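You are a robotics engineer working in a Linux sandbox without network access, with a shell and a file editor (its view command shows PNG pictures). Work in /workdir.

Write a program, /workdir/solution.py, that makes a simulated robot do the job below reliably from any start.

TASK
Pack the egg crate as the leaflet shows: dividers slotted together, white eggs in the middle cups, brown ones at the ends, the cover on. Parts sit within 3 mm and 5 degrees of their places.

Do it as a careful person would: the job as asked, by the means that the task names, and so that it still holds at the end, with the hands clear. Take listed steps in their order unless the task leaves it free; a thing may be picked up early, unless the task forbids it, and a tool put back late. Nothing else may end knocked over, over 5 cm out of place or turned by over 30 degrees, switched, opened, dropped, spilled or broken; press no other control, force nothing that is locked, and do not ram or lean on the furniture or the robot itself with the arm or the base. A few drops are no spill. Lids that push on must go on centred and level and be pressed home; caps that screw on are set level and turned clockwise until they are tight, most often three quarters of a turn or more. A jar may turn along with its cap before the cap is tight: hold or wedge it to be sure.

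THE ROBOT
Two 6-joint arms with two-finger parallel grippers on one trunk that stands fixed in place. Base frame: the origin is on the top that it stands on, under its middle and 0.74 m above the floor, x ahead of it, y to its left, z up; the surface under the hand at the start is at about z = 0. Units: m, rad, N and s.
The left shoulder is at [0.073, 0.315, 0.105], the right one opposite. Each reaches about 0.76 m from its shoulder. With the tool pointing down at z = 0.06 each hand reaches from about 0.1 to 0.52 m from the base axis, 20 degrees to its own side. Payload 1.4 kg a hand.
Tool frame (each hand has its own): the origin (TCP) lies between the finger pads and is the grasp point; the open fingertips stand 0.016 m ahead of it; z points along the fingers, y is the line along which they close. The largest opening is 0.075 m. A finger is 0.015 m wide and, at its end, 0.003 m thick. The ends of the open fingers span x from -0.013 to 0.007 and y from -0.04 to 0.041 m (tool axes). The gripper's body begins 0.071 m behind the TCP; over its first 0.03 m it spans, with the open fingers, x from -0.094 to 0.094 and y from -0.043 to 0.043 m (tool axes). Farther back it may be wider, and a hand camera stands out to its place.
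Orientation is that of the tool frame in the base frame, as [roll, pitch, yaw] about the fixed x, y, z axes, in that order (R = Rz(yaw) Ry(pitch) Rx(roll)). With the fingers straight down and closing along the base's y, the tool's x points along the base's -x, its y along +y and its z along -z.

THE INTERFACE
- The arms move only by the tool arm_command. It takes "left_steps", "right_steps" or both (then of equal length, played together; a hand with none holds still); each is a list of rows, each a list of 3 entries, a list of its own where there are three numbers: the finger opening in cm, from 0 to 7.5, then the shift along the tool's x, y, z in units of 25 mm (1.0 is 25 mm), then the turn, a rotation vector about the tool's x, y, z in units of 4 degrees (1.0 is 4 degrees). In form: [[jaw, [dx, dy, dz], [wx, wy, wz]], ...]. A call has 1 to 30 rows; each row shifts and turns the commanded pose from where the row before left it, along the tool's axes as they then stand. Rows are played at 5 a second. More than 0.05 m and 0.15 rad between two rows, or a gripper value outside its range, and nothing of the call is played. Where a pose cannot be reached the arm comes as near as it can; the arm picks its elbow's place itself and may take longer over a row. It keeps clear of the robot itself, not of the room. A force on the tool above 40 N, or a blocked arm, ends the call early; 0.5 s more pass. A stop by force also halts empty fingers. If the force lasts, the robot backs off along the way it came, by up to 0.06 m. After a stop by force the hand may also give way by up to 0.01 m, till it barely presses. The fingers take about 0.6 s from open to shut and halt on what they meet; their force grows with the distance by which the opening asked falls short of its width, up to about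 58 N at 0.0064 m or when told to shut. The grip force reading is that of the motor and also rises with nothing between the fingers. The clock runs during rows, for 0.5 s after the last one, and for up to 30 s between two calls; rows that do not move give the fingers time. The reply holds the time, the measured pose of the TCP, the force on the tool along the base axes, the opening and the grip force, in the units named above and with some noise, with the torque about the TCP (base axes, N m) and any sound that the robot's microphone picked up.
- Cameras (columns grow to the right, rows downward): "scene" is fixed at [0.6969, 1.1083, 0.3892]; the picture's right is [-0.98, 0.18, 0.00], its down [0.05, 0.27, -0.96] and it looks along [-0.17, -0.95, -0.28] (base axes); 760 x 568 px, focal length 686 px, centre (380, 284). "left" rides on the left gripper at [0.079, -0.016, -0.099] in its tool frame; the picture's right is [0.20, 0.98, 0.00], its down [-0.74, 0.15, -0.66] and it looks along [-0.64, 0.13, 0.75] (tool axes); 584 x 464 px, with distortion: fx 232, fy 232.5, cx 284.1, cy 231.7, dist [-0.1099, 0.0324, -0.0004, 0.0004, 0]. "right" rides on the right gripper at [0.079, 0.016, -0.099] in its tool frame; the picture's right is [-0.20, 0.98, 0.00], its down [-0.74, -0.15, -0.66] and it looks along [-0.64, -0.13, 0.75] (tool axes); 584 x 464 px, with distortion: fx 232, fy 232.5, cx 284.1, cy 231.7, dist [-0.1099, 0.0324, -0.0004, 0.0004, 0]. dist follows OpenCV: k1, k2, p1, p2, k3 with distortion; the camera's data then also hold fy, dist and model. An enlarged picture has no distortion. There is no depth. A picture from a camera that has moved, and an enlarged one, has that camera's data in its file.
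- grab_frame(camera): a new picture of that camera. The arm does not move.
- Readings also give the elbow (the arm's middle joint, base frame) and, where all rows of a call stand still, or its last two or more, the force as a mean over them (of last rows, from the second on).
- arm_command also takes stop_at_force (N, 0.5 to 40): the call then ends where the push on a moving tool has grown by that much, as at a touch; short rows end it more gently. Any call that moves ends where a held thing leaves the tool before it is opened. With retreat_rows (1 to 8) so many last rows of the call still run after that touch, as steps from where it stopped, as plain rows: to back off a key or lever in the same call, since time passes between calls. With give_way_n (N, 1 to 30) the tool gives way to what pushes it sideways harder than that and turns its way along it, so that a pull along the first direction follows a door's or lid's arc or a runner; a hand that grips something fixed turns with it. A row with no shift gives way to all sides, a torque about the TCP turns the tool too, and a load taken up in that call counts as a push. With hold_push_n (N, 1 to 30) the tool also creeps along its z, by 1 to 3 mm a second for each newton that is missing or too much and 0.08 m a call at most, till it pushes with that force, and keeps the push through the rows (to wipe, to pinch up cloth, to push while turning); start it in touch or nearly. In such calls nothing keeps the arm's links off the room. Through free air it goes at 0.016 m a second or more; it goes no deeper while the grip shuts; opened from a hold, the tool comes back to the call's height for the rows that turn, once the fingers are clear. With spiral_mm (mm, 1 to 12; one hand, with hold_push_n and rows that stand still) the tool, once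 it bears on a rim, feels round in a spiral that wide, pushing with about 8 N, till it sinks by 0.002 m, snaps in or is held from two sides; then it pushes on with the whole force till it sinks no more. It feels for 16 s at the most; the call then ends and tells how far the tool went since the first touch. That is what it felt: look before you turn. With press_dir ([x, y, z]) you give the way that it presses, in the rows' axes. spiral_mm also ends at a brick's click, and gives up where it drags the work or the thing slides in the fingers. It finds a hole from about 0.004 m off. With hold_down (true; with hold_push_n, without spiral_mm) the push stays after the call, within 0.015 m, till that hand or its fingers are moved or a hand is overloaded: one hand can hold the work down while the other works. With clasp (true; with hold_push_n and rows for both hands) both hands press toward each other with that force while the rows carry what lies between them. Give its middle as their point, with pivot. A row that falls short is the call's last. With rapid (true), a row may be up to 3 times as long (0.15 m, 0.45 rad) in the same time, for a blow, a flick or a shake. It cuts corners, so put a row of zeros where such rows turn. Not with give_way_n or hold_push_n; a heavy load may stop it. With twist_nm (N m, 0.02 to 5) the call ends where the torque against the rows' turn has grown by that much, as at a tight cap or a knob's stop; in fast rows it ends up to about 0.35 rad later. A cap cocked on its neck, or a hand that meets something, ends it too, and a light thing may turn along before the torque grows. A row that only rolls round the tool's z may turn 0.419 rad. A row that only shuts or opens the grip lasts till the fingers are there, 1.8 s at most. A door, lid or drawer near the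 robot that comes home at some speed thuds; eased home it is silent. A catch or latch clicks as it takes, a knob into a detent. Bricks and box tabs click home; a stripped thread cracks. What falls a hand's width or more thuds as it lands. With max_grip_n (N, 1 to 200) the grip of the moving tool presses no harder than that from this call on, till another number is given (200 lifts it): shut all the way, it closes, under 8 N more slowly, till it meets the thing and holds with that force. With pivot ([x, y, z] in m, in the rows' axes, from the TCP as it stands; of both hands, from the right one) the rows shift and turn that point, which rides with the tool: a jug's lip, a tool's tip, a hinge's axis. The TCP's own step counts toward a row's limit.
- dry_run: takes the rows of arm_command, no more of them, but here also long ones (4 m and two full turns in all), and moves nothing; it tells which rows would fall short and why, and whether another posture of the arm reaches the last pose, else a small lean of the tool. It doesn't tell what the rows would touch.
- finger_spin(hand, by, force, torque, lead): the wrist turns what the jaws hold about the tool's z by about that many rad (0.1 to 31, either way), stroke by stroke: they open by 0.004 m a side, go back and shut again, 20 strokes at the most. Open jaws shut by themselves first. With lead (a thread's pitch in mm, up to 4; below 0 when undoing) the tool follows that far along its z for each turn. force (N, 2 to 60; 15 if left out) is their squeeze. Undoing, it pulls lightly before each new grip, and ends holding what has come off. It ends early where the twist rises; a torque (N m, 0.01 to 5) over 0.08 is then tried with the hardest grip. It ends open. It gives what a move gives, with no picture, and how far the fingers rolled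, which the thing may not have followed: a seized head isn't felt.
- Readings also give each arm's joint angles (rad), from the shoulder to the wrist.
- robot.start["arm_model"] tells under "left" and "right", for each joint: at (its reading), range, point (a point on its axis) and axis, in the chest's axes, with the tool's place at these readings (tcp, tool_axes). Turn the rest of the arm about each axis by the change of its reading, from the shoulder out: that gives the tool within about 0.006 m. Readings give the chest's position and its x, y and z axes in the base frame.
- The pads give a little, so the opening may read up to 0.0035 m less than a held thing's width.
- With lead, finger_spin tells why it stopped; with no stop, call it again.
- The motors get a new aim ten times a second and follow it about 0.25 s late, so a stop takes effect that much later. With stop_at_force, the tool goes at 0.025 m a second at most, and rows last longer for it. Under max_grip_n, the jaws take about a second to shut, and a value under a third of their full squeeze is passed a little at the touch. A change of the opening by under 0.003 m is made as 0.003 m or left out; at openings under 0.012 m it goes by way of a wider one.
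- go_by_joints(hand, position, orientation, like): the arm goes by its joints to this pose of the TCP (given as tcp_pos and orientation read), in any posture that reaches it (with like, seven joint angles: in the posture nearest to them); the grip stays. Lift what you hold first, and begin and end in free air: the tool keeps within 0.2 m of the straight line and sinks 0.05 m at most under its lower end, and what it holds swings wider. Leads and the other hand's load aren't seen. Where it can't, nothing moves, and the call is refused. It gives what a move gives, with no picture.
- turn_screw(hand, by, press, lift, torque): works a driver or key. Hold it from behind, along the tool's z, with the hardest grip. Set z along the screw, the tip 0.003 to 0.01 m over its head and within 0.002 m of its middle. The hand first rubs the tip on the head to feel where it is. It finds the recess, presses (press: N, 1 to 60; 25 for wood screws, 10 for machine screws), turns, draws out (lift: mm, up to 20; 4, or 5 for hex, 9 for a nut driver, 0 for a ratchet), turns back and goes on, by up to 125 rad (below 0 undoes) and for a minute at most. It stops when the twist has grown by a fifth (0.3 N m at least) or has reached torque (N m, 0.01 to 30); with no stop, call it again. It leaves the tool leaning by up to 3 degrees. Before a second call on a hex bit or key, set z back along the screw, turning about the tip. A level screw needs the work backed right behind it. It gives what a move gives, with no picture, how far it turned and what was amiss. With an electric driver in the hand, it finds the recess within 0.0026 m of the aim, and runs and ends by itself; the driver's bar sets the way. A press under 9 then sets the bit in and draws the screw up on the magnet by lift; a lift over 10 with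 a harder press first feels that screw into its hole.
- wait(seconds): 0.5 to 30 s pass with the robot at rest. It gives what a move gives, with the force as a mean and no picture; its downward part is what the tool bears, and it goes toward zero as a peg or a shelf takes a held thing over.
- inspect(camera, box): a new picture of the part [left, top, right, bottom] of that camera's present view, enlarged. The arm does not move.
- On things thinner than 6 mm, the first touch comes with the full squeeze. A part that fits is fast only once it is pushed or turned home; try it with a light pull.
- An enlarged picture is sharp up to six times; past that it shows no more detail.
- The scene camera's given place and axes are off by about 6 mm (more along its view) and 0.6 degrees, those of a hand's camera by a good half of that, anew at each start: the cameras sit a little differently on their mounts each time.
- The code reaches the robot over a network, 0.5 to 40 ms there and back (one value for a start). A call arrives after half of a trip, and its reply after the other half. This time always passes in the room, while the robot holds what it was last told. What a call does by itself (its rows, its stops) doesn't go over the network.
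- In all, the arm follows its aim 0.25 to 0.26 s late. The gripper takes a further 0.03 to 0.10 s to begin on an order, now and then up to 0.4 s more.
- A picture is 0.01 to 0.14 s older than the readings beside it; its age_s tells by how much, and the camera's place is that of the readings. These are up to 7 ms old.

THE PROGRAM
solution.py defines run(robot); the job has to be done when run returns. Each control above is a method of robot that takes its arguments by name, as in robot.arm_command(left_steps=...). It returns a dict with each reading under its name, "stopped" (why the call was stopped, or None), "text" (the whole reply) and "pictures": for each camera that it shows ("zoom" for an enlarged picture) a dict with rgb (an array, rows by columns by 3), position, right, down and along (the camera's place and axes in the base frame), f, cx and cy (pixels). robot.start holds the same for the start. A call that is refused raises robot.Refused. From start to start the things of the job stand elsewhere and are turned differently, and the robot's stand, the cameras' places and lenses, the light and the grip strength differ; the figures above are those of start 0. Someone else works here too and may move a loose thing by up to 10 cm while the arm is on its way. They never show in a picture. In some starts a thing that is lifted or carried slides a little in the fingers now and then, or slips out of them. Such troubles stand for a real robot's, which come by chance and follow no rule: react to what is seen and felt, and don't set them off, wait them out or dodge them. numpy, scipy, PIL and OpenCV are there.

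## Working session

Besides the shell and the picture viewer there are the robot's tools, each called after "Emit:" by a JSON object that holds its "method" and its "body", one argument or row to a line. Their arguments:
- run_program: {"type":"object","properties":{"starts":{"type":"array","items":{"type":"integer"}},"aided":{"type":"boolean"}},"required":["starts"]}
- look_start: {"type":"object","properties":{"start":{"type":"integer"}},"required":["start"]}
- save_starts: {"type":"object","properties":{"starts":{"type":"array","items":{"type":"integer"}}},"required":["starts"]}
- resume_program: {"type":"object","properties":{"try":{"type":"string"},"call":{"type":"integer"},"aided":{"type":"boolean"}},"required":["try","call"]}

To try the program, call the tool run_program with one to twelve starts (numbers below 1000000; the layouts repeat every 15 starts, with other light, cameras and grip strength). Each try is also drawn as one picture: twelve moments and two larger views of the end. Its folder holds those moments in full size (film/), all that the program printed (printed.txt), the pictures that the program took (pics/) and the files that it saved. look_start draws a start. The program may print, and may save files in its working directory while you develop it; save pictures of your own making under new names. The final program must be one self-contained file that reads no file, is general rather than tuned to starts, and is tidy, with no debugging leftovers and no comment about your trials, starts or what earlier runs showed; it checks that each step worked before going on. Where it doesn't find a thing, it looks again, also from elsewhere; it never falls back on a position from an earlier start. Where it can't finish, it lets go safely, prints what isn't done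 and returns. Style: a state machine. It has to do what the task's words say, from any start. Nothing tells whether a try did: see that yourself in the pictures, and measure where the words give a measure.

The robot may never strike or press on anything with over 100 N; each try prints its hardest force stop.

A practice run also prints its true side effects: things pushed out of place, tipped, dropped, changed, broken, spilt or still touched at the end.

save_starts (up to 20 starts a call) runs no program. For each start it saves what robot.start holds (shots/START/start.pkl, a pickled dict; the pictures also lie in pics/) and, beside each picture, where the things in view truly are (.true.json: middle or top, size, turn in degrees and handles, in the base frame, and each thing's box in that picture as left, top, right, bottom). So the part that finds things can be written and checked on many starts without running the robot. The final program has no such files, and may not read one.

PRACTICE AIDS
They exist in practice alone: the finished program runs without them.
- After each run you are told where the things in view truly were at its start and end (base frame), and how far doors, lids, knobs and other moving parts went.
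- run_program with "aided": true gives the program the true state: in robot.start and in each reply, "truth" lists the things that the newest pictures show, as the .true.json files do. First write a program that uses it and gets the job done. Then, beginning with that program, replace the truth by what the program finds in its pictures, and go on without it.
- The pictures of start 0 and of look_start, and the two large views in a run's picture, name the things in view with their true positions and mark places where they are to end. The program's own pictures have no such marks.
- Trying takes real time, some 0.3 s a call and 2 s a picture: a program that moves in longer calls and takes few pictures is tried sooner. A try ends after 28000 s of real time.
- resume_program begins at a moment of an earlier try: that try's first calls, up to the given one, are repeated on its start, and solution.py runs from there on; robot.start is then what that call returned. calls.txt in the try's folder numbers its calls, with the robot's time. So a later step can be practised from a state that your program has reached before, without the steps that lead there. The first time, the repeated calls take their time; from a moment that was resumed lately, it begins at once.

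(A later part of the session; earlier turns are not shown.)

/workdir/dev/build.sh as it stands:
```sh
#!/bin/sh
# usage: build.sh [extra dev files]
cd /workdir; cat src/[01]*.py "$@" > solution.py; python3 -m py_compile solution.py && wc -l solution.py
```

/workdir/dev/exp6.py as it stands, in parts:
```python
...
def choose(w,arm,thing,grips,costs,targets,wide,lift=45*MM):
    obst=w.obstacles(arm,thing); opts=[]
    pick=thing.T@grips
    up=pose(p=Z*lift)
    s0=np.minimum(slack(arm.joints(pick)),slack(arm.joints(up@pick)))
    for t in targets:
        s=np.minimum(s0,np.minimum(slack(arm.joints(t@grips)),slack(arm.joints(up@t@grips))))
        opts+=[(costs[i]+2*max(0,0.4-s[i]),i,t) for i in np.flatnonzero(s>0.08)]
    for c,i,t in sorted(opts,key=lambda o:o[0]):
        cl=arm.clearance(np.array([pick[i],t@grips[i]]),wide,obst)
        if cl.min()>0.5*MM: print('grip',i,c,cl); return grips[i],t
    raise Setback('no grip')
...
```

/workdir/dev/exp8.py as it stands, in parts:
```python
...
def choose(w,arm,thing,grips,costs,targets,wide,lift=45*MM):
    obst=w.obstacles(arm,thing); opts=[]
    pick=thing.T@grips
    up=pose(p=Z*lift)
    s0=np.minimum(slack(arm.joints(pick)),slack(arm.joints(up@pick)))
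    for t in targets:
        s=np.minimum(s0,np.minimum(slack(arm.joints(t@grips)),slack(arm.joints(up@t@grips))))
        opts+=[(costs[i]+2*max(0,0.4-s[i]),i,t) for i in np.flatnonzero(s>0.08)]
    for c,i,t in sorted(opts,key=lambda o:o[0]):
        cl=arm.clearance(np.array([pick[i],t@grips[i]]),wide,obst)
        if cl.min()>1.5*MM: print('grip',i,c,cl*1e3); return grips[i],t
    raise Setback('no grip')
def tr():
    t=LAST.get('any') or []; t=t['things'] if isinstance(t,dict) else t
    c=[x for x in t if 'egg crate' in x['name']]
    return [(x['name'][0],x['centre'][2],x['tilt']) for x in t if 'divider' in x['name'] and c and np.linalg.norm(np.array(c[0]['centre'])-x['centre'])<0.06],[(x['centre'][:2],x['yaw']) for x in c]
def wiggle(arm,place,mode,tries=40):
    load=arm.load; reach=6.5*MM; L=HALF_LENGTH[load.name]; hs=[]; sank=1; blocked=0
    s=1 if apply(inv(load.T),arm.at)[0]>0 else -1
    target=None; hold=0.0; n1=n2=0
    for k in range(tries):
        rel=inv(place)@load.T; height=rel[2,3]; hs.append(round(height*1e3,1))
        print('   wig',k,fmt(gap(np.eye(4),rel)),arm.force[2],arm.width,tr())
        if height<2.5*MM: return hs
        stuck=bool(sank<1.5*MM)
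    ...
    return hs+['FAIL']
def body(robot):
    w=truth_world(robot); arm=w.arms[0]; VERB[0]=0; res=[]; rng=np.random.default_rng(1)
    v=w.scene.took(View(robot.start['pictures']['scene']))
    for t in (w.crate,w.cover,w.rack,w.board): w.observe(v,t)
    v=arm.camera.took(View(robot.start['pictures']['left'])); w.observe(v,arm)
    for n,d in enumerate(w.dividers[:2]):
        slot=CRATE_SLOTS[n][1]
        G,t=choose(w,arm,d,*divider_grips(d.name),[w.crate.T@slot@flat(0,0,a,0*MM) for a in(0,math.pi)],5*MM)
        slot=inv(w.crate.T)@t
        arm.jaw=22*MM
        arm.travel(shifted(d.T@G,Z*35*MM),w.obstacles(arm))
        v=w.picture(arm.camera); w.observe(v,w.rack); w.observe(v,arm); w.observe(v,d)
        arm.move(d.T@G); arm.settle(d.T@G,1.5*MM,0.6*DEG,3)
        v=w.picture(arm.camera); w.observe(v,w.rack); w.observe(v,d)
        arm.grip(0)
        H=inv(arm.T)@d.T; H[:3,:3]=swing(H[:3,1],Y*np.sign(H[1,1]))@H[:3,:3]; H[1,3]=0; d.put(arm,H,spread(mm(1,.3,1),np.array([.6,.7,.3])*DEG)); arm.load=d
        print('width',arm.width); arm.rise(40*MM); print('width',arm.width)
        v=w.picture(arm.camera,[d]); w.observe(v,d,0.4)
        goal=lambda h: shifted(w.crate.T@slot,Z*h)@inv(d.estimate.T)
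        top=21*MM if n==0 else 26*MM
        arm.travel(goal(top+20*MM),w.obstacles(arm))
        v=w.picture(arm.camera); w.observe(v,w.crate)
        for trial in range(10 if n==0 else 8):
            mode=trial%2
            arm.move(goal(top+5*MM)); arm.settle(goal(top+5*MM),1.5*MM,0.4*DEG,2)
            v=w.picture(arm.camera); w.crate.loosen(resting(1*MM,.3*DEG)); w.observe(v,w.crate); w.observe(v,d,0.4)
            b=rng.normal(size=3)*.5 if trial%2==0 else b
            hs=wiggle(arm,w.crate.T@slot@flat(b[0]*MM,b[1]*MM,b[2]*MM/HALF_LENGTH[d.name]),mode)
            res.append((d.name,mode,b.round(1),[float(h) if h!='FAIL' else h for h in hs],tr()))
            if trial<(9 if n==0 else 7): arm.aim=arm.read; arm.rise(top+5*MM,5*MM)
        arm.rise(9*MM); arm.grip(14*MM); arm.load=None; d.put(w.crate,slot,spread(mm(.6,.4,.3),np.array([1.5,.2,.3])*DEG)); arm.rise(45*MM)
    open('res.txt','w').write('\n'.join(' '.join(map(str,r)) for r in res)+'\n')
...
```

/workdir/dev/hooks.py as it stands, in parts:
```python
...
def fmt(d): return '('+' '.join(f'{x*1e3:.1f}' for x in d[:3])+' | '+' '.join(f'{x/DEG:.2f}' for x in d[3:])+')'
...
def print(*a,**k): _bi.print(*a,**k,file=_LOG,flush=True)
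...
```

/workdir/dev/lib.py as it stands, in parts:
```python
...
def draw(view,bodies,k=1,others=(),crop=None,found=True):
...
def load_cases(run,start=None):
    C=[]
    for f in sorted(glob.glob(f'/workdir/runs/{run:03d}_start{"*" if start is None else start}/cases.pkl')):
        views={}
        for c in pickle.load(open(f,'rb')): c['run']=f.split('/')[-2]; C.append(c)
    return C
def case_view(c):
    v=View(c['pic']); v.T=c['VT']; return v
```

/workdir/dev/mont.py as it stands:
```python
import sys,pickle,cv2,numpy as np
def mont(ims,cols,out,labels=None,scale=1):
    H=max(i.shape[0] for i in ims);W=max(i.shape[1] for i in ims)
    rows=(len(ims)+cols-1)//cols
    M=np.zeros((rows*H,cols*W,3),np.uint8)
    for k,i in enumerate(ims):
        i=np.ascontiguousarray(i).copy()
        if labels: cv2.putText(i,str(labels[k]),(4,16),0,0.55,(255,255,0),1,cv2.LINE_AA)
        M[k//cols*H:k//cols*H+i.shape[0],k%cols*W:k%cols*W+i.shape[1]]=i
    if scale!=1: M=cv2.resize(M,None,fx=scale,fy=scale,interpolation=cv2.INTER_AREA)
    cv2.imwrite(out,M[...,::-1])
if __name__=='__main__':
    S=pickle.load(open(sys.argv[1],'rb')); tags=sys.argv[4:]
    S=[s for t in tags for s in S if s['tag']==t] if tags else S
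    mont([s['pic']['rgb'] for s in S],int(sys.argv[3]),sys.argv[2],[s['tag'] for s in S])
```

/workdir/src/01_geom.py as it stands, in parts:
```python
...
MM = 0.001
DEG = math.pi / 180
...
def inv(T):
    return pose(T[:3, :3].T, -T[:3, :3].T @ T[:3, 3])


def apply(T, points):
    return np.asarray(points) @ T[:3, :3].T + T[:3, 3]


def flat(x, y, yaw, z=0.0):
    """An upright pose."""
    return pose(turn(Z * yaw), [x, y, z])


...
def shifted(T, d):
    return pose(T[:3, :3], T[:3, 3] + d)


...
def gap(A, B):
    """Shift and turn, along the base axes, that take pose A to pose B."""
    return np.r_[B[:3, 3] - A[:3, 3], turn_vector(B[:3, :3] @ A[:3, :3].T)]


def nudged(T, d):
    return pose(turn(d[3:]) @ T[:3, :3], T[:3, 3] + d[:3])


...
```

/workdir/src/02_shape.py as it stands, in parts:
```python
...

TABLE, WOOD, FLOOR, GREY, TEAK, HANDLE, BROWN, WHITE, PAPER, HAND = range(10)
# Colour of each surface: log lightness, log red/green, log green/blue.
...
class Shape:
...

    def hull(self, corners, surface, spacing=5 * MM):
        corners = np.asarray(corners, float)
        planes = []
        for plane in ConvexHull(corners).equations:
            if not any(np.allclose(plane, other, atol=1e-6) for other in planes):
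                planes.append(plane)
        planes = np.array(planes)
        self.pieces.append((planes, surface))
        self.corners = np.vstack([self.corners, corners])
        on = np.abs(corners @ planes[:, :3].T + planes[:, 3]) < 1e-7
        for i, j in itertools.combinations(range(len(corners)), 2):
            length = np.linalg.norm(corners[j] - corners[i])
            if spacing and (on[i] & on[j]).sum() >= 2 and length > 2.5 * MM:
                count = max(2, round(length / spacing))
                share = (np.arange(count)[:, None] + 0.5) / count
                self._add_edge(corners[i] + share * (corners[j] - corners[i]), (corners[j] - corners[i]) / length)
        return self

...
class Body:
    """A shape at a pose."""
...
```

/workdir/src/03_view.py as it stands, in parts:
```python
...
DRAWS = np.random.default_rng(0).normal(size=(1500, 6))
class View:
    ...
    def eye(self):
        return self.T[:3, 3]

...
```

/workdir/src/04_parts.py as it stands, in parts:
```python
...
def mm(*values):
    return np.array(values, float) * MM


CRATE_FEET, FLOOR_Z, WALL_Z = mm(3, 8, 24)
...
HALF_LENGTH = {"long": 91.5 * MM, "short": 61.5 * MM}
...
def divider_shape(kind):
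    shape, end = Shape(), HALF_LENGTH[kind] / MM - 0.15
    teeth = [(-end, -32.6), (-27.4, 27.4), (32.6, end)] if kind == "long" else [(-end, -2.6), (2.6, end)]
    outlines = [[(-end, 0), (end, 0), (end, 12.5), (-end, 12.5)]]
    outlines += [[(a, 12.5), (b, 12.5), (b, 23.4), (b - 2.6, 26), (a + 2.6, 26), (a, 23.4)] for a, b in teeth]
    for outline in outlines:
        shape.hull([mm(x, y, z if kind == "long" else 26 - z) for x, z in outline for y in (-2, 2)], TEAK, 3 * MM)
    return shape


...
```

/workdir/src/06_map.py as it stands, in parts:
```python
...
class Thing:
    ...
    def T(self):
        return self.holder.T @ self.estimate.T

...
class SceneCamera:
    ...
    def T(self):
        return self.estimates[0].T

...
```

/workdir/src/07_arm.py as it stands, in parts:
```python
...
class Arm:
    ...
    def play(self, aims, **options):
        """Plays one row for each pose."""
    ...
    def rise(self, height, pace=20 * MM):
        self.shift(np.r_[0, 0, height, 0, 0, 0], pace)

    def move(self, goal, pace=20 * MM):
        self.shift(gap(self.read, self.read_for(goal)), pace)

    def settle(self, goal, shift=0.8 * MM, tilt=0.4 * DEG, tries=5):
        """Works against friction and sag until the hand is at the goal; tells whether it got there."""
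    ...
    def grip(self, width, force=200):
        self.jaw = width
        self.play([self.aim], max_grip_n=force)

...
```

```bash
cd /workdir; for s in 1 2 4; do cat runs/014_start$s/res.txt | tr -d ',' | sed 's/\.[0-9] / /g; s/\[(\[0.*//'; echo; grep width runs/014_start$s/log.txt | tr '\n' ' '; done
```

```text
width 0.0031 width 0.0031 width 0.0032 width 0.0032 long 0 [0 0 0.2] [24 19 16 15 15 14 11 7 2.0] ([('l' 0.026 0)] 
long 1 [0 0 0.2] [25 19 19 18 13 7 2 -0.2] ([('l' 0.024 0)] 
long 0 [-0  0  0.2] [26 16 8 0.8] ([('l' 0.025 1)] 
long 1 [-0  0  0.2] [24 17 15 15 12 11 10 9 8 7 7 7 7 7 7 8 7 8 7 8 8 7 7 7 7 7 8 7 7 7 7 8 7 8 8 7 7 8 8 7 'FAIL'] ([('l' 0.032 5)] 
long 0 [-0  0  0.2] [26 16 12 11 9 8 7 6 7 7 7 7 7 7 7 7 7 7 7 7 7 7 7 7 7 7 7 7 7 7 7 7 8 8 7 7 7 7 7 7 'FAIL'] ([('l' 0.032 5)] 
long 1 [-0  0  0.2] [26 20 15 8 4 3 3 4 2.0] ([('l' 0.027 2)] 
long 0 [0 0.  0.3] [26 18 15 14 10 9 7 7 7 7 7 7 7 7 7 7 7 7 7 7 8 8 7 7 7 7 7 7 7 7 7 7 7 7 7 7 7 7 7 7 'FAIL'] ([('l' 0.032 5)] 
long 1 [0 0.  0.3] [25 17 15 14 10 7 7 7 7 7 7 7 7 7 7 7 7 7 7 7 7 7 7 7 7 7 7 7 7 7 7 7 7 7 7 7 7 7 7 7 'FAIL'] ([('l' 0.032 5)] 
long 0 [-0 -0 -0.2] [26 19 12 10 10 7 7 7 7 7 7 7 7 7 7 7 7 7 6 6 7 7 7 7 7 7 7 7 7 7 7 7 7 7 7 7 7 7 7 7 'FAIL'] ([('l' 0.032 5)] 
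long 1 [-0 -0 -0.2] [26 18 15 15 11 9 7 7 7 7 7 7 7 7 7 7 7 7 7 7 7 7 7 7 7 7 8 7 7 7 7 7 7 7 7 7 7 7 7 7 'FAIL'] ([('l' 0.033 6)] 
short 0 [ 0  0.  -0.1] [31 22 22 22 22 22 22 22 22 22 22 22 22 18 15 15 15 15 15 15 15 15 15 15 17 16 15 14 15 14 14 15 15 15 15 15 15 14 14 14 'FAIL'] ([('l' 0.032 6) ('s' 0.039 1)] 
short 1 [ 0  0.  -0.1] [29 18 17 16 16 16 17 17 17 17 17 17 17 17 17 16 16 16 16 16 16 17 17 17 16 16 16 17 16 16 16 16 16 16 16 16 16 16 16 16 'FAIL'] ([('l' 0.028 86) ('s' 0.041 5)] 
short 0 [-0 -0  0. ] [30 18 17 17 17 18 18 18 18 18 18 18 18 18 18 18 18 18 18 18 18 18 18 18 18 18 18 18 18 18 18 18 18 18 18 18 18 18 17 18 'FAIL'] ([('l' 0.027 90) ('s' 0.043 1)] 
short 1 [-0 -0  0. ] [32 20 15 14 14 14 15 15 15 15 15 15 15 14 14 14 14 14 14 14 15 14 14 14 14 14 14 14 14 14 14 14 14 14 14 14 13 14 14 14 'FAIL'] ([('l' 0.028 85) ('s' 0.039 5)] 
short 0 [-0  0  0.5] [30 18 16 15 14 15 15 15 14 14 15 15 14 14 14 14 15 15 15 14 14 15 15 15 14 14 14 14 14 15 14 14 14 14 14 15 15 15 15 14 'FAIL'] ([('l' 0.028 86) ('s' 0.04 4)] 
short 1 [-0  0  0.5] [31 20 11 10 10 11 11 10 11 11 11 10 11 10 10 10 10 10 10 10 10 10 10 10 9 10 10 10 10 9 9 9 9 9 9 9 9 9 9 9 'FAIL'] ([('l' 0.029 81) ('s' 0.036 9)] 
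short 0 [-1 -0 -0.1] [31 21 13 12 11 12 12 12 11 11 11 12 11 12 12 11 11 11 10 10 7 7 6 5 4 4 4 5 5 4 4 5 4 4 5 5 4 4 5 4 'FAIL'] ([('s' 0.033 9)] 
short 1 [-1 -0 -0.1] [31 25 17 11 8 7 5 5 6 7 8 8 8 8 8 8 8 8 8 8 8 8 8 8 8 8 8 8 8 8 8 8 8 8 8 8 8 8 8 8 'FAIL'] ([('s' 0.037 13)] 

width 0.0032 width 0.0032 width 0.0032 width 0.0032 long 0 [0 0 0.2] [25 21 17 16 16 16 15 15 13 8 4 1.7] ([('l' 0.026 0)] 
long 1 [0 0 0.2] [26 19 19 19 18 18 18 18 18 18 17 16 16 16 16 16 17 17 17 16 16 16 16 16 16 16 16 16 16 15 16 16 16 15 15 15 15 15 15 15 'FAIL'] ([('l' 0.04 0)] 
long 0 [-0  0  0.2] [26 20 19 12 4 4 2 2.1] ([('l' 0.027 2)] 
long 1 [-0  0  0.2] [25 16 15 15 13 11 10 9 7 7 7 8 7 7 7 8 8 8 8 8 8 8 8 8 8 8 8 8 8 8 8 8 8 8 8 8 8 8 8 8 'FAIL'] ([('l' 0.032 5)] 
long 0 [-0  0  0.2] [26 16 12 12 10 7 6 5 7 7 7 7 7 7 7 8 7 8 7 7 7 7 7 7 7 7 7 7 7 7 7 7 7 7 7 7 7 7 7 7 'FAIL'] ([('l' 0.032 5)] 
long 1 [-0  0  0.2] [25 18 16 15 12 11 10 9 7 8 8 7 7 7 7 7 8 8 7 7 7 7 7 7 7 7 7 7 7 7 7 7 7 7 7 8 7 7 7 7 'FAIL'] ([('l' 0.032 5)] 
long 0 [0 0.  0.3] [25 16 12 10 10 10 10 9 8 8 8 8 8 8 8 7 7 7 7 7 7 7 7 7 7 7 7 7 7 7 7 7 7 7 7 7 8 7 7 7 'FAIL'] ([('l' 0.032 5)] 
long 1 [0 0.  0.3] [26 18 15 14 14 14 13 11 11 11 11 11 11 11 11 11 11 11 11 11 11 11 11 11 11 11 11 11 11 11 11 12 11 11 11 11 11 11 11 11 'FAIL'] ([('l' 0.032 5)] 
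long 0 [-0 -0 -0.2] [25 17 15 15 14 11 10 9 10 10 10 10 10 10 10 11 11 11 11 10 10 11 11 11 11 11 11 11 10 10 10 11 11 11 11 11 11 11 11 11 'FAIL'] ([('l' 0.032 5)] 
long 1 [-0 -0 -0.2] [26 18 11 5 4 5 4 4 3 2 2.0] ([('l' 0.024 0)] 
short 0 [ 0  0.  -0.1] [30 22 14 6 0.5] ([('l' 0.024 0) ('s' 0.025 1)] 
short 1 [ 0  0.  -0.1] [32 23 16 8 3 0.4] ([('l' 0.024 0) ('s' 0.025 1)] 
short 0 [-0 -0  0. ] [31 19 7 0.7] ([('l' 0.024 0) ('s' 0.025 1)] 
short 1 [-0 -0  0. ] [30 16 6 1.7] ([('l' 0.024 0) ('s' 0.024 1)] 
short 0 [-0  0  0.5] [29 18 17 17 16 17 17 17 17 16 15 15 15 15 15 15 15 16 11 8 3 1.6] ([('l' 0.024 0) ('s' 0.025 1)] 
short 1 [-0  0  0.5] [30 19 15 15 14 10 8 6 5 6 7 9 10 11 10 10 10 10 10 10 11 11 11 11 11 10 10 10 10 11 10 10 10 10 10 10 10 11 10 10 'FAIL'] ([('l' 0.024 0) ('s' 0.035 11)] 
short 0 [-1 -0 -0.1] [31 22 11 4 3 4 3 3 3 3 3 4 4 3 3 4 4 4 4 4 4 4 4 4 4 4 4 4 5 6 5 5 5 5 5 5 5 4 5 5 'FAIL'] ([('l' 0.024 0) ('s' 0.029 5)] 
short 1 [-1 -0 -0.1] [31 23 22 14 8 4 2.2] ([('l' 0.024 0) ('s' 0.024 1)] 

width 0.0032 width 0.0032 width 0.0032 width 0.0032 cat: runs/014_start1/res.txt: No such file or directory
```

```bash
cd /workdir; grep -E "wig|see" runs/014_start2/log.txt | awk '/wig 0 /{n++} n==4' | head -26 | cut -c1-125; echo;  grep -E "wig|see" runs/014_start4/log.txt | awk '/wig 0 /{n++} n==2' | head -22 | cut -c1-125
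```

```text
   wig 0 (-0.2 -0.0 24.8 | 0.29 -0.01 -0.17) -0.7 0.0032 ([('l', 0.049, 1)], [([0.404, 0.184], -94.0)])
   wig 1 (-0.1 -1.4 17.7 | -0.56 2.54 -0.06) 3.2 0.0032 ([('l', 0.042, 1)], [([0.404, 0.184], -94.0)])
   wig 2 (-0.7 -1.5 15.3 | -0.67 3.12 0.03) 6.1 0.0032 ([('l', 0.04, 0)], [([0.404, 0.184], -94.0)])
   wig 3 (-0.6 -1.4 15.3 | -0.76 3.11 -0.20) 4.6 0.0032 ([('l', 0.04, 1)], [([0.404, 0.184], -94.0)])
   wig 4 (1.0 -0.7 12.8 | 0.12 3.45 -0.34) 4.9 0.0032 ([('l', 0.037, 2)], [([0.404, 0.184], -94.0)])
   wig 5 (0.5 -0.6 11.1 | 0.12 3.51 -0.34) 3.0 0.0032 ([('l', 0.036, 3)], [([0.404, 0.184], -94.0)])
   wig 6 (-0.0 -0.7 10.3 | 0.12 2.94 -0.31) 3.7 0.0032 ([('l', 0.035, 3)], [([0.404, 0.184], -94.0)])
   wig 7 (0.7 -0.6 9.1 | 0.02 2.94 -0.25) 4.4 0.0032 ([('l', 0.034, 4)], [([0.404, 0.184], -94.0)])
   wig 8 (1.1 -0.8 8.8 | 0.27 2.94 -0.28) 4.3 0.0032 ([('l', 0.033, 5)], [([0.404, 0.184], -94.0)])
   wig 9 (1.5 -0.5 7.8 | 0.23 2.93 -0.54) 3.1 0.0032 ([('l', 0.032, 5)], [([0.404, 0.184], -94.0)])
   wig 10 (1.4 -4.4 7.7 | -0.67 3.01 0.04) 4.9 0.0032 ([('l', 0.032, 5)], [([0.404, 0.184], -94.0)])
   wig 11 (1.8 -0.4 7.7 | 0.36 3.11 -0.29) 3.5 0.0032 ([('l', 0.032, 5)], [([0.404, 0.184], -94.0)])
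   wig 12 (1.8 -1.7 7.8 | 0.12 3.11 -0.32) 4.6 0.0032 ([('l', 0.032, 5)], [([0.404, 0.184], -94.0)])
   wig 13 (2.1 -0.3 7.8 | -0.06 3.09 -0.78) 4.6 0.0032 ([('l', 0.032, 5)], [([0.404, 0.184], -94.0)])
   wig 14 (2.1 -2.9 7.9 | -0.24 3.20 0.40) 2.2 0.0032 ([('l', 0.032, 5)], [([0.404, 0.184], -94.0)])
   wig 15 (2.8 -1.5 8.0 | 0.02 3.17 -0.15) 3.5 0.0032 ([('l', 0.032, 5)], [([0.404, 0.184], -94.0)])
   wig 16 (3.3 -0.4 7.6 | 0.26 3.24 -0.01) 2.9 0.0032 ([('l', 0.032, 5)], [([0.404, 0.184], -94.0)])
   wig 17 (2.5 -0.8 8.0 | 0.03 3.10 -0.43) 3.6 0.0032 ([('l', 0.032, 5)], [([0.404, 0.184], -94.0)])
   wig 18 (1.8 0.2 7.8 | 0.36 3.12 -0.06) 3.1 0.0032 ([('l', 0.032, 5)], [([0.404, 0.184], -94.0)])
   wig 19 (2.2 -1.0 8.2 | -0.12 3.21 -0.58) 2.0 0.0032 ([('l', 0.033, 5)], [([0.404, 0.184], -94.0)])
   wig 20 (3.1 0.2 8.1 | 0.36 3.07 -0.06) 1.8 0.0032 ([('l', 0.032, 5)], [([0.404, 0.184], -94.0)])
   wig 21 (2.8 -1.5 7.9 | -0.12 2.99 -0.28) 3.2 0.0032 ([('l', 0.032, 5)], [([0.404, 0.184], -94.0)])
   wig 22 (2.7 -1.0 7.9 | 0.02 3.05 -0.26) 3.2 0.0032 ([('l', 0.032, 5)], [([0.404, 0.184], -94.0)])
   wig 23 (2.5 -1.8 7.8 | -0.31 3.09 -0.69) 3.7 0.0032 ([('l', 0.032, 5)], [([0.404, 0.184], -94.0)])
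   wig 24 (2.9 -3.6 7.8 | -0.33 3.07 0.23) 2.7 0.0032 ([('l', 0.032, 5)], [([0.404, 0.184], -94.0)])
   wig 25 (2.4 -2.2 7.9 | -0.22 3.05 -0.23) 2.4 0.0032 ([('l', 0.032, 5)], [([0.404, 0.184], -94.0)])

   wig 0 (0.2 0.9 26.0 | 0.25 0.45 -0.10) 0.3 0.0032 ([('l', 0.05, 1)], [([0.391, 0.246], -112.0)])
   wig 1 (-0.8 0.2 19.6 | 0.54 2.60 -0.13) 0.6 0.0032 ([('l', 0.044, 3)], [([0.391, 0.246], -112.0)])
   wig 2 (-0.6 0.4 19.3 | 0.54 2.71 -0.13) 4.2 0.0032 ([('l', 0.044, 3)], [([0.391, 0.246], -112.0)])
   wig 3 (0.1 1.4 19.1 | 0.03 3.38 -0.31) 4.6 0.0032 ([('l', 0.043, 2)], [([0.391, 0.246], -112.0)])
   wig 4 (-0.9 1.2 18.9 | -0.27 3.37 0.05) 3.3 0.0032 ([('l', 0.043, 2)], [([0.391, 0.246], -112.0)])
   wig 5 (-1.3 -2.4 18.5 | -0.36 3.36 -0.18) 4.6 0.0032 ([('l', 0.043, 2)], [([0.391, 0.246], -112.0)])
   wig 6 (-0.8 2.5 18.5 | 0.46 3.34 -0.01) 4.3 0.0032 ([('l', 0.043, 2)], [([0.391, 0.246], -112.0)])
   wig 7 (-0.5 -2.0 18.0 | -0.40 2.97 0.14) 2.1 0.0032 ([('l', 0.042, 2)], [([0.391, 0.246], -112.0)])
   wig 8 (-0.8 0.4 18.1 | 0.04 2.98 -0.13) 1.9 0.0032 ([('l', 0.042, 2)], [([0.391, 0.246], -112.0)])
   wig 9 (-0.2 -0.1 18.0 | -0.05 2.97 -0.18) 1.8 0.0032 ([('l', 0.042, 2)], [([0.391, 0.246], -112.0)])
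   wig 10 (-0.2 1.5 17.9 | 0.03 3.16 0.16) 3.3 0.0032 ([('l', 0.043, 2)], [([0.391, 0.246], -112.0)])
   wig 11 (-1.4 -2.6 16.8 | -0.40 3.14 0.03) 3.8 0.0032 ([('l', 0.041, 1)], [([0.391, 0.246], -112.0)])
   wig 12 (-0.1 1.6 16.9 | 0.37 3.12 0.35) 2.6 0.0032 ([('l', 0.041, 1)], [([0.391, 0.246], -112.0)])
   wig 13 (0.2 1.7 16.9 | 0.37 3.12 0.35) 4.3 0.0032 ([('l', 0.041, 1)], [([0.391, 0.246], -112.0)])
   wig 14 (0.5 -0.1 16.6 | -0.07 3.10 0.45) 2.1 0.0032 ([('l', 0.041, 1)], [([0.391, 0.246], -112.0)])
   wig 15 (2.0 2.1 16.9 | 0.04 3.09 -0.07) 2.4 0.0032 ([('l', 0.041, 1)], [([0.391, 0.246], -112.0)])
   wig 16 (2.8 1.3 17.0 | 0.01 3.28 0.73) 2.3 0.0032 ([('l', 0.041, 1)], [([0.391, 0.246], -112.0)])
   wig 17 (2.0 2.1 17.2 | -0.02 3.27 0.07) 4.1 0.0032 ([('l', 0.041, 1)], [([0.391, 0.246], -112.0)])
   wig 18 (-0.3 -0.8 17.0 | -0.31 3.25 -0.04) 1.1 0.0032 ([('l', 0.041, 1)], [([0.391, 0.246], -112.0)])
   wig 19 (1.0 2.2 16.9 | 0.07 3.28 0.41) 2.3 0.0032 ([('l', 0.041, 1)], [([0.391, 0.246], -112.0)])
   wig 20 (1.7 1.7 16.7 | -0.16 3.26 -0.24) 3.5 0.0032 ([('l', 0.041, 1)], [([0.391, 0.246], -112.0)])
   wig 21 (3.2 1.0 16.2 | 0.03 2.89 1.08) 1.9 0.0032 ([('l', 0.041, 1)], [([0.391, 0.246], -112.0)])
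```

```bash
cd /workdir/dev; cat > t5.py <<'E'
from lib import *
ims=[]
for s in (1,2,4):
    for c in load_cases(14,s):
        if c['name']=='long' and c['n'] in (4,5):
            v=case_view(c); b=c['body']
            k=3 if c['n']==4 else 1
            im=draw(v,[Body(b.shape,c['fit'])],k,c['others'])
            if k>1:
                im=im[0:700,500:1300]
            ims.append(cv2.resize(im,(584,500)) if k>1 else np.pad(im,((0,36),(0,0),(0,0))))
mont(ims[0::2]+ims[1::2],3,'/workdir/v/a.png',None,0.85)
E
python3 t5.py
```

```text
(no output)
```

View /workdir/v/a.png

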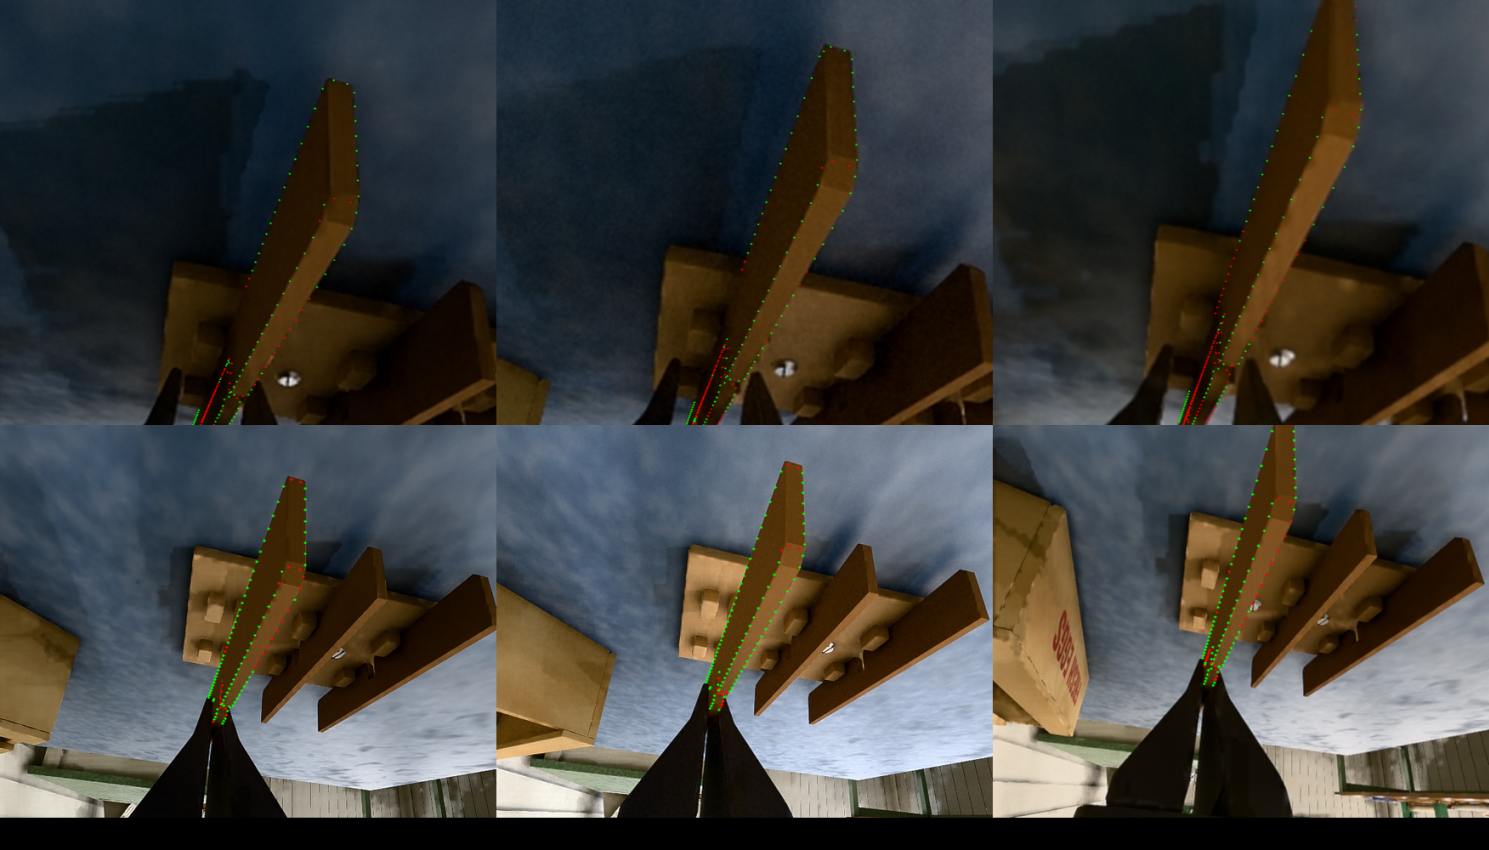

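```bash
cd /workdir; python3 - <<'E'
s=open('src/02_shape.py').read()
s=s.replace("""                count = max(2, round(length / spacing))
                share = (np.arange(count)[:, None] + 0.5) / count
""","""                count = round(length / spacing)
                share = (np.arange(count)[:, None] + 0.5) / count if count > 2 else np.linspace([0.3], [0.7], few)
""").replace("def hull(self, corners, surface, spacing=5 * MM):","def hull(self, corners, surface, spacing=5 * MM, few=2):")
open('src/02_shape.py','w').write(s)
s=open('src/04_parts.py').read()
s=s.replace("for y in (-2, 2)], TEAK, 3 * MM)","for y in (-2, 2)], TEAK, 3 * MM, 8)")
open('src/04_parts.py','w').write(s)
s=open('dev/exp8.py').read()
a=s.index('def wiggle'); b=s.index('def body')
s=s[:a]+'''def true_rel(load,crate,slot):
    t=LAST.get('any') or []; t=t['things'] if isinstance(t,dict) else t
    c=[x for x in t if 'egg crate' in x['name']]; mid=apply(load.T,Z*13*MM)
    d=[x for x in t if load.name+' divider' in x['name'] and np.linalg.norm(mid-x['centre'])<0.025]
    if not c or not d: return np.full(3,np.nan)
    R=(crate.T@slot)[:3,:3]
    return ((mid-crate.at)-(np.array(d[0]['centre'])-np.array([*c[0]['centre'][:2],CRATE_FEET])))@R*1e3
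def wiggle(arm,place,mode,w,slot,tries=14):
    load=arm.load; L=HALF_LENGTH[load.name]; hs=[]; errs=[]; blocked=0; lag=1*MM; target=place; stuck=False; touch=None
    push=(2.5*MM,3.5*MM)[mode]
    while blocked<tries and len(hs)<60:
        rel=inv(place)@load.T; height=rel[2,3]; hs.append(round(height*1e3)); errs.append(true_rel(load,w.crate,slot))
        print('   wig',fmt(gap(np.eye(4),rel)),arm.force[2],f'lag {lag*1e3:.1f}',errs[-1],tr()[0],stuck)
        if height<2.5*MM: return hs,np.nanmean(errs,0)
        new=target
        if stuck:
            blocked+=1; touch=height if touch is None else max(0.5*(touch+height),touch-0.3*MM)
            d=DRAWS[blocked,:3]*min(blocked/8,1)*mm(.9,.5,.35); new=place@flat(d[0],d[1],d[2]/L)
            goal=touch-push
        else: goal=max(height-(6*MM if height>23*MM or height<9*MM else push),-1*MM)
        miss=0.5*gap(load.T,target)+gap(target,new); target=new; miss[2]=0
        aim=nudged(arm.aim,gap(arm.T,nudged(load.T,miss)@inv(load.estimate.T))); aim[2,3]=arm.read[2,3]+goal-height-lag
        arm.play([shifted(aim,Z*h*12*MM) for h in((1,1,1,.6,.3,0,0) if stuck else(.1,0,0))])
        now=(inv(place)@load.T)[2,3]
        stuck=bool(now-goal>push*0.55 and now<18.5*MM)
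        if not stuck and now>18*MM: lag+=0.7*(now-goal)
        if stuck and now<10*MM and arm.force[2]<1.5: lag+=1*MM; stuck=False
    return hs+['FAIL'],np.nanmean(errs,0)
'''+s[b:]
s=s.replace("hs=wiggle(arm,w.crate.T@slot@flat(b[0]*MM,b[1]*MM,b[2]*MM/HALF_LENGTH[d.name]),mode)","hs,err=wiggle(arm,w.crate.T@slot,mode,w,slot)")
s=s.replace("res.append((d.name,mode,b.round(1),[float(h) if h!='FAIL' else h for h in hs],tr()))","res.append((d.name,mode,err.round(1),' '.join(map(str,hs)),tr()[0])); open('res.txt','w').write('\\n'.join(' '.join(map(str,r)) for r in res)+'\\n')")
s=s.replace("""            if trial<(9 if n==0 else 7): arm.aim=arm.read; arm.rise(top+5*MM,5*MM)
""","""            if trial>=5 and hs[-1]!='FAIL' or trial==9: break
            arm.aim=arm.read; arm.rise(top+5*MM,5*MM)
            if hs[-1]=='FAIL' and n==0:
                side=shifted(goal(22*MM),(w.crate.T@slot)[:3,1]*7*MM); arm.move(side); arm.settle(side,1.5*MM,.3*DEG,2); arm.rise(-19*MM,4*MM); print('level',arm.force,fmt(gap(np.eye(4),inv(w.crate.T@slot)@d.T)),tr()); arm.rise(22*MM); print(tr())
""").replace("range(10 if n==0 else 8)","range(10)").replace("top=21*MM if","top=19*MM if").replace("arm.rise(9*MM); arm.grip(14*MM)","arm.grip(12*MM)").replace("for a in(0,math.pi)],5*MM)","for a in(0,math.pi)],12*MM)").replace("cl.min()>1.5*MM","cl.min()>0.5*MM")
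open('dev/exp8.py','w').write(s)
E
dev/build.sh dev/hooks.py dev/exp8.py
```

```text
1269 solution.py
```

Emit:
{"method": "run_program", "body": {
  "starts": [1,2,4],
  "aided": true
}}

```text
start 1: the program ran to its end; ended at 268 s after 185 calls; force stops 0; side effects: none; picture: runs/015_start1/film.png
truly, at the start (base frame, m): egg crate middle [0.403, 0.153, 0.014], turned -126.0 degrees; long divider middle [0.583, 0.435, 0.019], turned -135.0 degrees; short divider middle [0.52, 0.499, 0.019], turned -135.0 degrees; short divider middle [0.552, 0.467, 0.019], turned -135.0 degrees; brown hen egg middle [0.211, 0.015, 0.038], turned -135.0 degrees; white hen egg middle [0.267, 0.07, 0.038], turned -135.0 degrees; brown hen egg middle [0.156, -0.04, 0.038], turned -135.0 degrees; brown hen egg middle [0.211, 0.125, 0.038], turned -135.0 degrees; white hen egg middle [0.101, 0.015, 0.038], turned -135.0 degrees; brown hen egg middle [0.156, 0.07, 0.038], turned -135.0 degrees; crate cover middle [0.758, 0.305, 0.047], turned 93.0 degrees; leaflet middle [0.516, -0.074, 0.133], turned -126.0 degrees
truly, at the end (base frame, m): egg crate middle [0.401, 0.155, 0.014], turned -126.0 degrees; long divider middle [0.401, 0.154, 0.024], turned -126.0 degrees; short divider middle [0.52, 0.499, 0.019], turned -135.0 degrees; short divider middle [0.418, 0.179, 0.024], turned 144.0 degrees; brown hen egg middle [0.211, 0.015, 0.038], turned -135.0 degrees; white hen egg middle [0.267, 0.07, 0.038], turned -135.0 degrees; brown hen egg middle [0.156, -0.04, 0.038], turned -135.0 degrees; brown hen egg middle [0.211, 0.125, 0.038], turned -135.0 degrees; white hen egg middle [0.101, 0.015, 0.038], turned -135.0 degrees; brown hen egg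 middle [0.156, 0.07, 0.038], turned -135.0 degrees; crate cover middle [0.758, 0.305, 0.047], turned 93.0 degrees; leaflet middle [0.516, -0.074, 0.133], turned -126.0 degrees

start 2: the program ran to its end; ended at 253 s after 190 calls; force stops 0; side effects: none; picture: runs/015_start2/film.png
truly, at the start (base frame, m): egg crate middle [0.405, 0.184, 0.014], turned -94.0 degrees; long divider middle [0.583, 0.364, 0.019], turned -135.0 degrees; short divider middle [0.52, 0.428, 0.019], turned -135.0 degrees; short divider middle [0.552, 0.396, 0.019], turned -135.0 degrees; brown hen egg middle [0.211, -0.056, 0.038], turned -135.0 degrees; white hen egg middle [0.267, -0.001, 0.038], turned -135.0 degrees; brown hen egg middle [0.156, -0.111, 0.038], turned -135.0 degrees; brown hen egg middle [0.211, 0.054, 0.038], turned -135.0 degrees; white hen egg middle [0.101, -0.056, 0.038], turned -135.0 degrees; brown hen egg middle [0.156, -0.001, 0.038], turned -135.0 degrees; crate cover middle [0.778, 0.288, 0.047], turned -179.0 degrees; leaflet middle [0.57, -0.136, 0.133], turned -134.0 degrees
truly, at the end (base frame, m): egg crate middle [0.402, 0.184, 0.014], turned -94.0 degrees; long divider middle [0.401, 0.184, 0.024], turned 86.0 degrees; short divider middle [0.52, 0.428, 0.019], turned -135.0 degrees; short divider middle [0.403, 0.214, 0.024], turned 176.0 degrees; brown hen egg middle [0.211, -0.056, 0.038], turned -135.0 degrees; brown hen egg middle [0.156, -0.111, 0.038], turned -135.0 degrees; brown hen egg middle [0.211, 0.054, 0.038], turned -135.0 degrees; white hen egg middle [0.101, -0.056, 0.038], turned -135.0 degrees; brown hen egg middle [0.156, -0.001, 0.038], turned -135.0 degrees; crate cover middle [0.778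, 0.288, 0.047], turned -179.0 degrees; leaflet middle [0.57, -0.136, 0.133], turned -134.0 degrees

start 4: the program ran to its end; ended at 267 s after 197 calls; force stops 0; side effects: none; picture: runs/015_start4/film.png
truly, at the start (base frame, m): egg crate middle [0.391, 0.246, 0.014], turned -112.0 degrees; long divider middle [0.583, 0.435, 0.019], turned -135.0 degrees; short divider middle [0.52, 0.499, 0.019], turned -135.0 degrees; short divider middle [0.552, 0.467, 0.019], turned -135.0 degrees; brown hen egg middle [0.211, 0.015, 0.038], turned -135.0 degrees; white hen egg middle [0.267, 0.07, 0.038], turned -135.0 degrees; brown hen egg middle [0.156, -0.04, 0.038], turned -135.0 degrees; brown hen egg middle [0.211, 0.125, 0.038], turned -135.0 degrees; white hen egg middle [0.101, 0.015, 0.038], turned -135.0 degrees; brown hen egg middle [0.156, 0.07, 0.038], turned -135.0 degrees; crate cover middle [0.747, 0.358, 0.047], turned -147.0 degrees; leaflet middle [0.499, -0.087, 0.133], turned -138.0 degrees
truly, at the end (base frame, m): egg crate middle [0.391, 0.245, 0.014], turned -112.0 degrees; long divider middle [0.39, 0.245, 0.024], turned -112.0 degrees; short divider middle [0.52, 0.499, 0.019], turned -135.0 degrees; short divider middle [0.55, 0.468, 0.019], turned -135.0 degrees; brown hen egg middle [0.211, 0.015, 0.038], turned -135.0 degrees; brown hen egg middle [0.156, -0.04, 0.038], turned -135.0 degrees; brown hen egg middle [0.211, 0.125, 0.038], turned -135.0 degrees; white hen egg middle [0.101, 0.015, 0.038], turned -135.0 degrees; brown hen egg middle [0.156, 0.07, 0.038], turned -135.0 degrees; crate cover middle [0.747, 0.358, 0.047], turned -147.0 degrees; leaflet middle [0.499, -0.087, 0.133], turned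 -138.0 degrees
solution.py:1219: RuntimeWarning: Mean of empty slice
  if height<2.5*MM: return hs,np.nanmean(errs,0)
```

```bash
cd /workdir; for s in 1 2 4; do cat runs/015_start$s/res.txt | tr -d ",'"; echo; done; grep -E "v[345] |grip|level" runs/015_start*/log.txt | cut -c10-150
```

```text
long 0 [-1.5 -0.5 -0.1] 25 21 18 15 15 15 16 17 16 16 15 15 16 16 15 17 15 16 FAIL [(l 0.041 0)]
long 1 [-0.2  0.  -0.2] 23 15 14 13 7 0 [(l 0.024 0)]
long 0 [-0.5  0.5  0.2] 24 16 16 9 2 [(l 0.026 1)]
long 1 [-0.  -0.6 -0. ] 26 18 17 16 16 14 10 8 2 [(l 0.026 1)]
long 0 [-0.1 -0.3  0. ] 26 19 16 13 10 6 1 [(l 0.025 0)]
long 1 [ 0.   0.2 -0.1] 25 16 16 11 5 0 [(l 0.024 0)]
short 0 [0.6 0.3 2.4] 33 24 17 14 12 9 5 4 4 4 4 4 5 5 4 4 4 4 4 4 4 FAIL [(l 0.024 2) (s 0.026 2)]
short 1 [ 0.6 -0.3  2.2] 31 19 16 11 7 4 3 3 3 3 3 3 3 3 3 3 3 2 [(l 0.024 1) (s 0.025 1)]
short 0 [ 0.  -0.4  2.1] 32 21 17 17 16 16 11 6 2 [(l 0.024 0) (s 0.024 1)]
short 1 [ 0.3 -0.9  1.9] 32 21 16 15 10 4 2 [(l 0.024 0) (s 0.024 0)]
short 0 [ 0.6 -1.   1.7] 31 21 17 17 17 18 17 17 11 6 2 [(l 0.024 0) (s 0.024 0)]
short 1 [ 0.3 -0.5  1.7] 31 21 15 8 2 [(l 0.024 0) (s 0.024 0)]

long 0 [-0.3 -0.3 -0.1] 24 18 14 12 11 8 3 1 [(l 0.025 1)]
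long 1 [-0.5 -0.1  0.2] 25 17 16 10 3 0 [(l 0.024 0)]
long 0 [-0.3  0.6 -0.2] 24 16 15 16 16 9 1 [(l 0.025 1)]
long 1 [-0.3  0.1  0.1] 25 19 15 11 8 3 0 [(l 0.024 0)]
long 0 [-0.4  0.4 -0. ] 24 16 16 16 16 16 12 8 0 [(l 0.024 0)]
long 1 [-0.6  0.4 -0.1] 24 16 16 16 16 15 16 16 15 14 14 14 14 12 10 10 10 10 10 FAIL [(l 0.034 4)]
long 0 [-0.4  0.6  0.2] 22 19 17 17 14 13 17 17 14 13 13 12 12 12 11 10 5 3 10 5 2 [(l 0.026 2)]
short 0 [ 0.6  0.4 -0.5] 31 21 18 15 15 13 11 7 1 [(l 0.024 0) (s 0.025 0)]
short 1 [ 0.3  0.2 -0.2] 31 25 18 13 9 3 0 [(l 0.024 0) (s 0.024 0)]
short 0 [-0.1 -0.1 -0.1] 32 25 17 13 8 1 [(l 0.024 0) (s 0.025 0)]
short 1 [-0.4 -0.  -0.5] 31 24 17 12 7 0 [(l 0.024 0) (s 0.025 0)]
short 0 [-0.1 -0.4 -0.2] 32 25 19 16 16 15 15 13 7 1 [(l 0.024 0) (s 0.026 0)]
short 1 [-0.6 -0.2 -0.2] 31 25 18 13 9 5 0 [(l 0.024 0) (s 0.024 0)]

long 0 [-1.7 -1.1 -0.8] 23 23 20 18 16 16 14 14 14 14 16 14 12 8 3 0 [(l 0.025 1)]
long 1 [-0.7 -1.  -1. ] 24 16 15 14 15 13 13 13 13 13 13 13 13 13 13 12 12 FAIL [(l 0.036 2)]
long 0 [-0.8 -1.1 -0.7] 24 13 12 10 9 7 8 7 8 7 8 7 7 2 [(l 0.027 2)]
long 1 [-0.8 -1.1 -1. ] 25 17 14 14 10 7 7 8 7 7 7 7 7 7 7 7 7 7 7 7 7 7 7 7 7 7 7 7 7 7 7 FAIL [(l 0.032 5)]
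long 0 [-0.8 -0.6 -2.4] 24 15 12 10 6 4 1 [(l 0.028 3)]
long 1 [-0.5 -0.7 -2.2] 24 18 14 14 14 14 14 2 [(l 0.028 1)]
short 0 [nan nan nan] 31 14 1 [(l 0.024 0)]
short 1 [nan nan nan] 31 25 19 15 11 6 0 [(l 0.024 0)]
short 0 [nan nan nan] 32 25 19 16 13 10 6 0 [(l 0.024 0)]
short 1 [nan nan nan] 31 25 17 12 7 0 [(l 0.024 0)]
short 0 [nan nan nan] 32 25 18 15 11 8 2 [(l 0.024 0)]
short 1 [nan nan nan] 32 25 19 15 10 6 -2 [(l 0.024 0)]

start1/log.txt:grip 135 0.6336414166797328 [1.07 0.95]
start1/log.txt:   see v3 left rack: s0.87 n147 (2.0 0.4 0.4 | -1.00 -1.43 3.08)
start1/log.txt:   see v3 left left: s0.98 n169 (-0.4 -0.7 0.5 | 0.04 0.05 -0.15)
start1/log.txt:   see v3 left long: s0.72 n302 (1.1 1.0 -1.6 | 0.53 -0.78 0.01)
start1/log.txt:   see v4 left rack: s0.74 n100 (-0.5 1.1 -0.0 | -0.31 0.09 -0.09)
start1/log.txt:   see v4 left long: s0.67 n240 (0.0 1.0 -0.3 | 0.08 0.30 0.04)
start1/log.txt:   see v5 left long: s0.74 n115 (1.1 1.5 -0.9 | 0.21 -0.56 -0.15)
start1/log.txt:level [ 0.5 -0.6  7.9] (-0.6 7.2 15.5 | 0.29 0.28 0.33) ([('l', 0.04, 0)], [([0.403, 0.153], -126.0)])
start1/log.txt:grip 130 0.47826235609609485 [1.1  1.03]
start2/log.txt:grip 135 0.5178651012943398 [1.07 0.95]
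start2/log.txt:   see v3 left rack: s0.87 n150 (-0.9 -0.1 -1.5 | 1.61 2.55 -0.98)
start2/log.txt:   see v3 left left: s0.81 n136 (-0.2 -0.6 0.6 | 0.07 -0.13 0.53)
start2/log.txt:   see v3 left long: s0.70 n296 (-0.3 -0.4 0.3 | 0.11 0.66 0.26)
start2/log.txt:   see v4 left rack: s0.81 n106 (0.0 -0.6 0.1 | 0.39 0.27 -0.03)
start2/log.txt:   see v4 left long: s0.67 n243 (0.2 0.8 -0.8 | 0.26 -0.12 -0.06)
start2/log.txt:   see v5 left long: s0.78 n122 (-0.1 0.2 1.2 | 0.46 -0.13 -0.24)
start2/log.txt:level [1.1 2.  6.8] (-3.1 6.4 15.3 | -0.81 1.51 0.22) ([('l', 0.04, 0)], [([0.404, 0.184], -94.0)])
start2/log.txt:grip 137 0.5563323129985824 [1.07 0.95]
start4/log.txt:grip 137 0.5757626643721514 [1.07 1.96]
start4/log.txt:   see v3 left rack: s0.87 n145 (6.7 1.8 5.3 | 1.10 -3.18 0.57)
start4/log.txt:   see v3 left left: s0.83 n155 (-0.2 -0.8 0.5 | 0.02 0.16 0.07)
start4/log.txt:   see v3 left long: s0.66 n285 (0.5 0.8 -0.6 | 0.08 0.26 -0.02)
start4/log.txt:   see v4 left rack: s0.70 n96 (-0.1 0.4 -0.4 | 0.07 -0.18 0.10)
start4/log.txt:   see v4 left long: s0.58 n229 (-0.2 0.6 -0.2 | 0.25 -0.03 0.27)
start4/log.txt:   see v5 left long: s0.64 n93 (0.7 1.1 -0.7 | 0.41 -0.63 -0.01)
start4/log.txt:level [-1.8 -0.3  6.5] (-2.3 8.7 14.4 | 0.17 0.90 -0.03) ([('l', 0.04, 0)], [([0.39, 0.246], -112.0)])
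start4/log.txt:level [-1.1 -1.9  5.8] (1.2 8.9 12.8 | 0.91 0.48 -0.49) ([('l', 0.039, 2)], [([0.391, 0.246], -112.0)])
start4/log.txt:grip 130 0.4690658503988659 [1.1  1.03]
```

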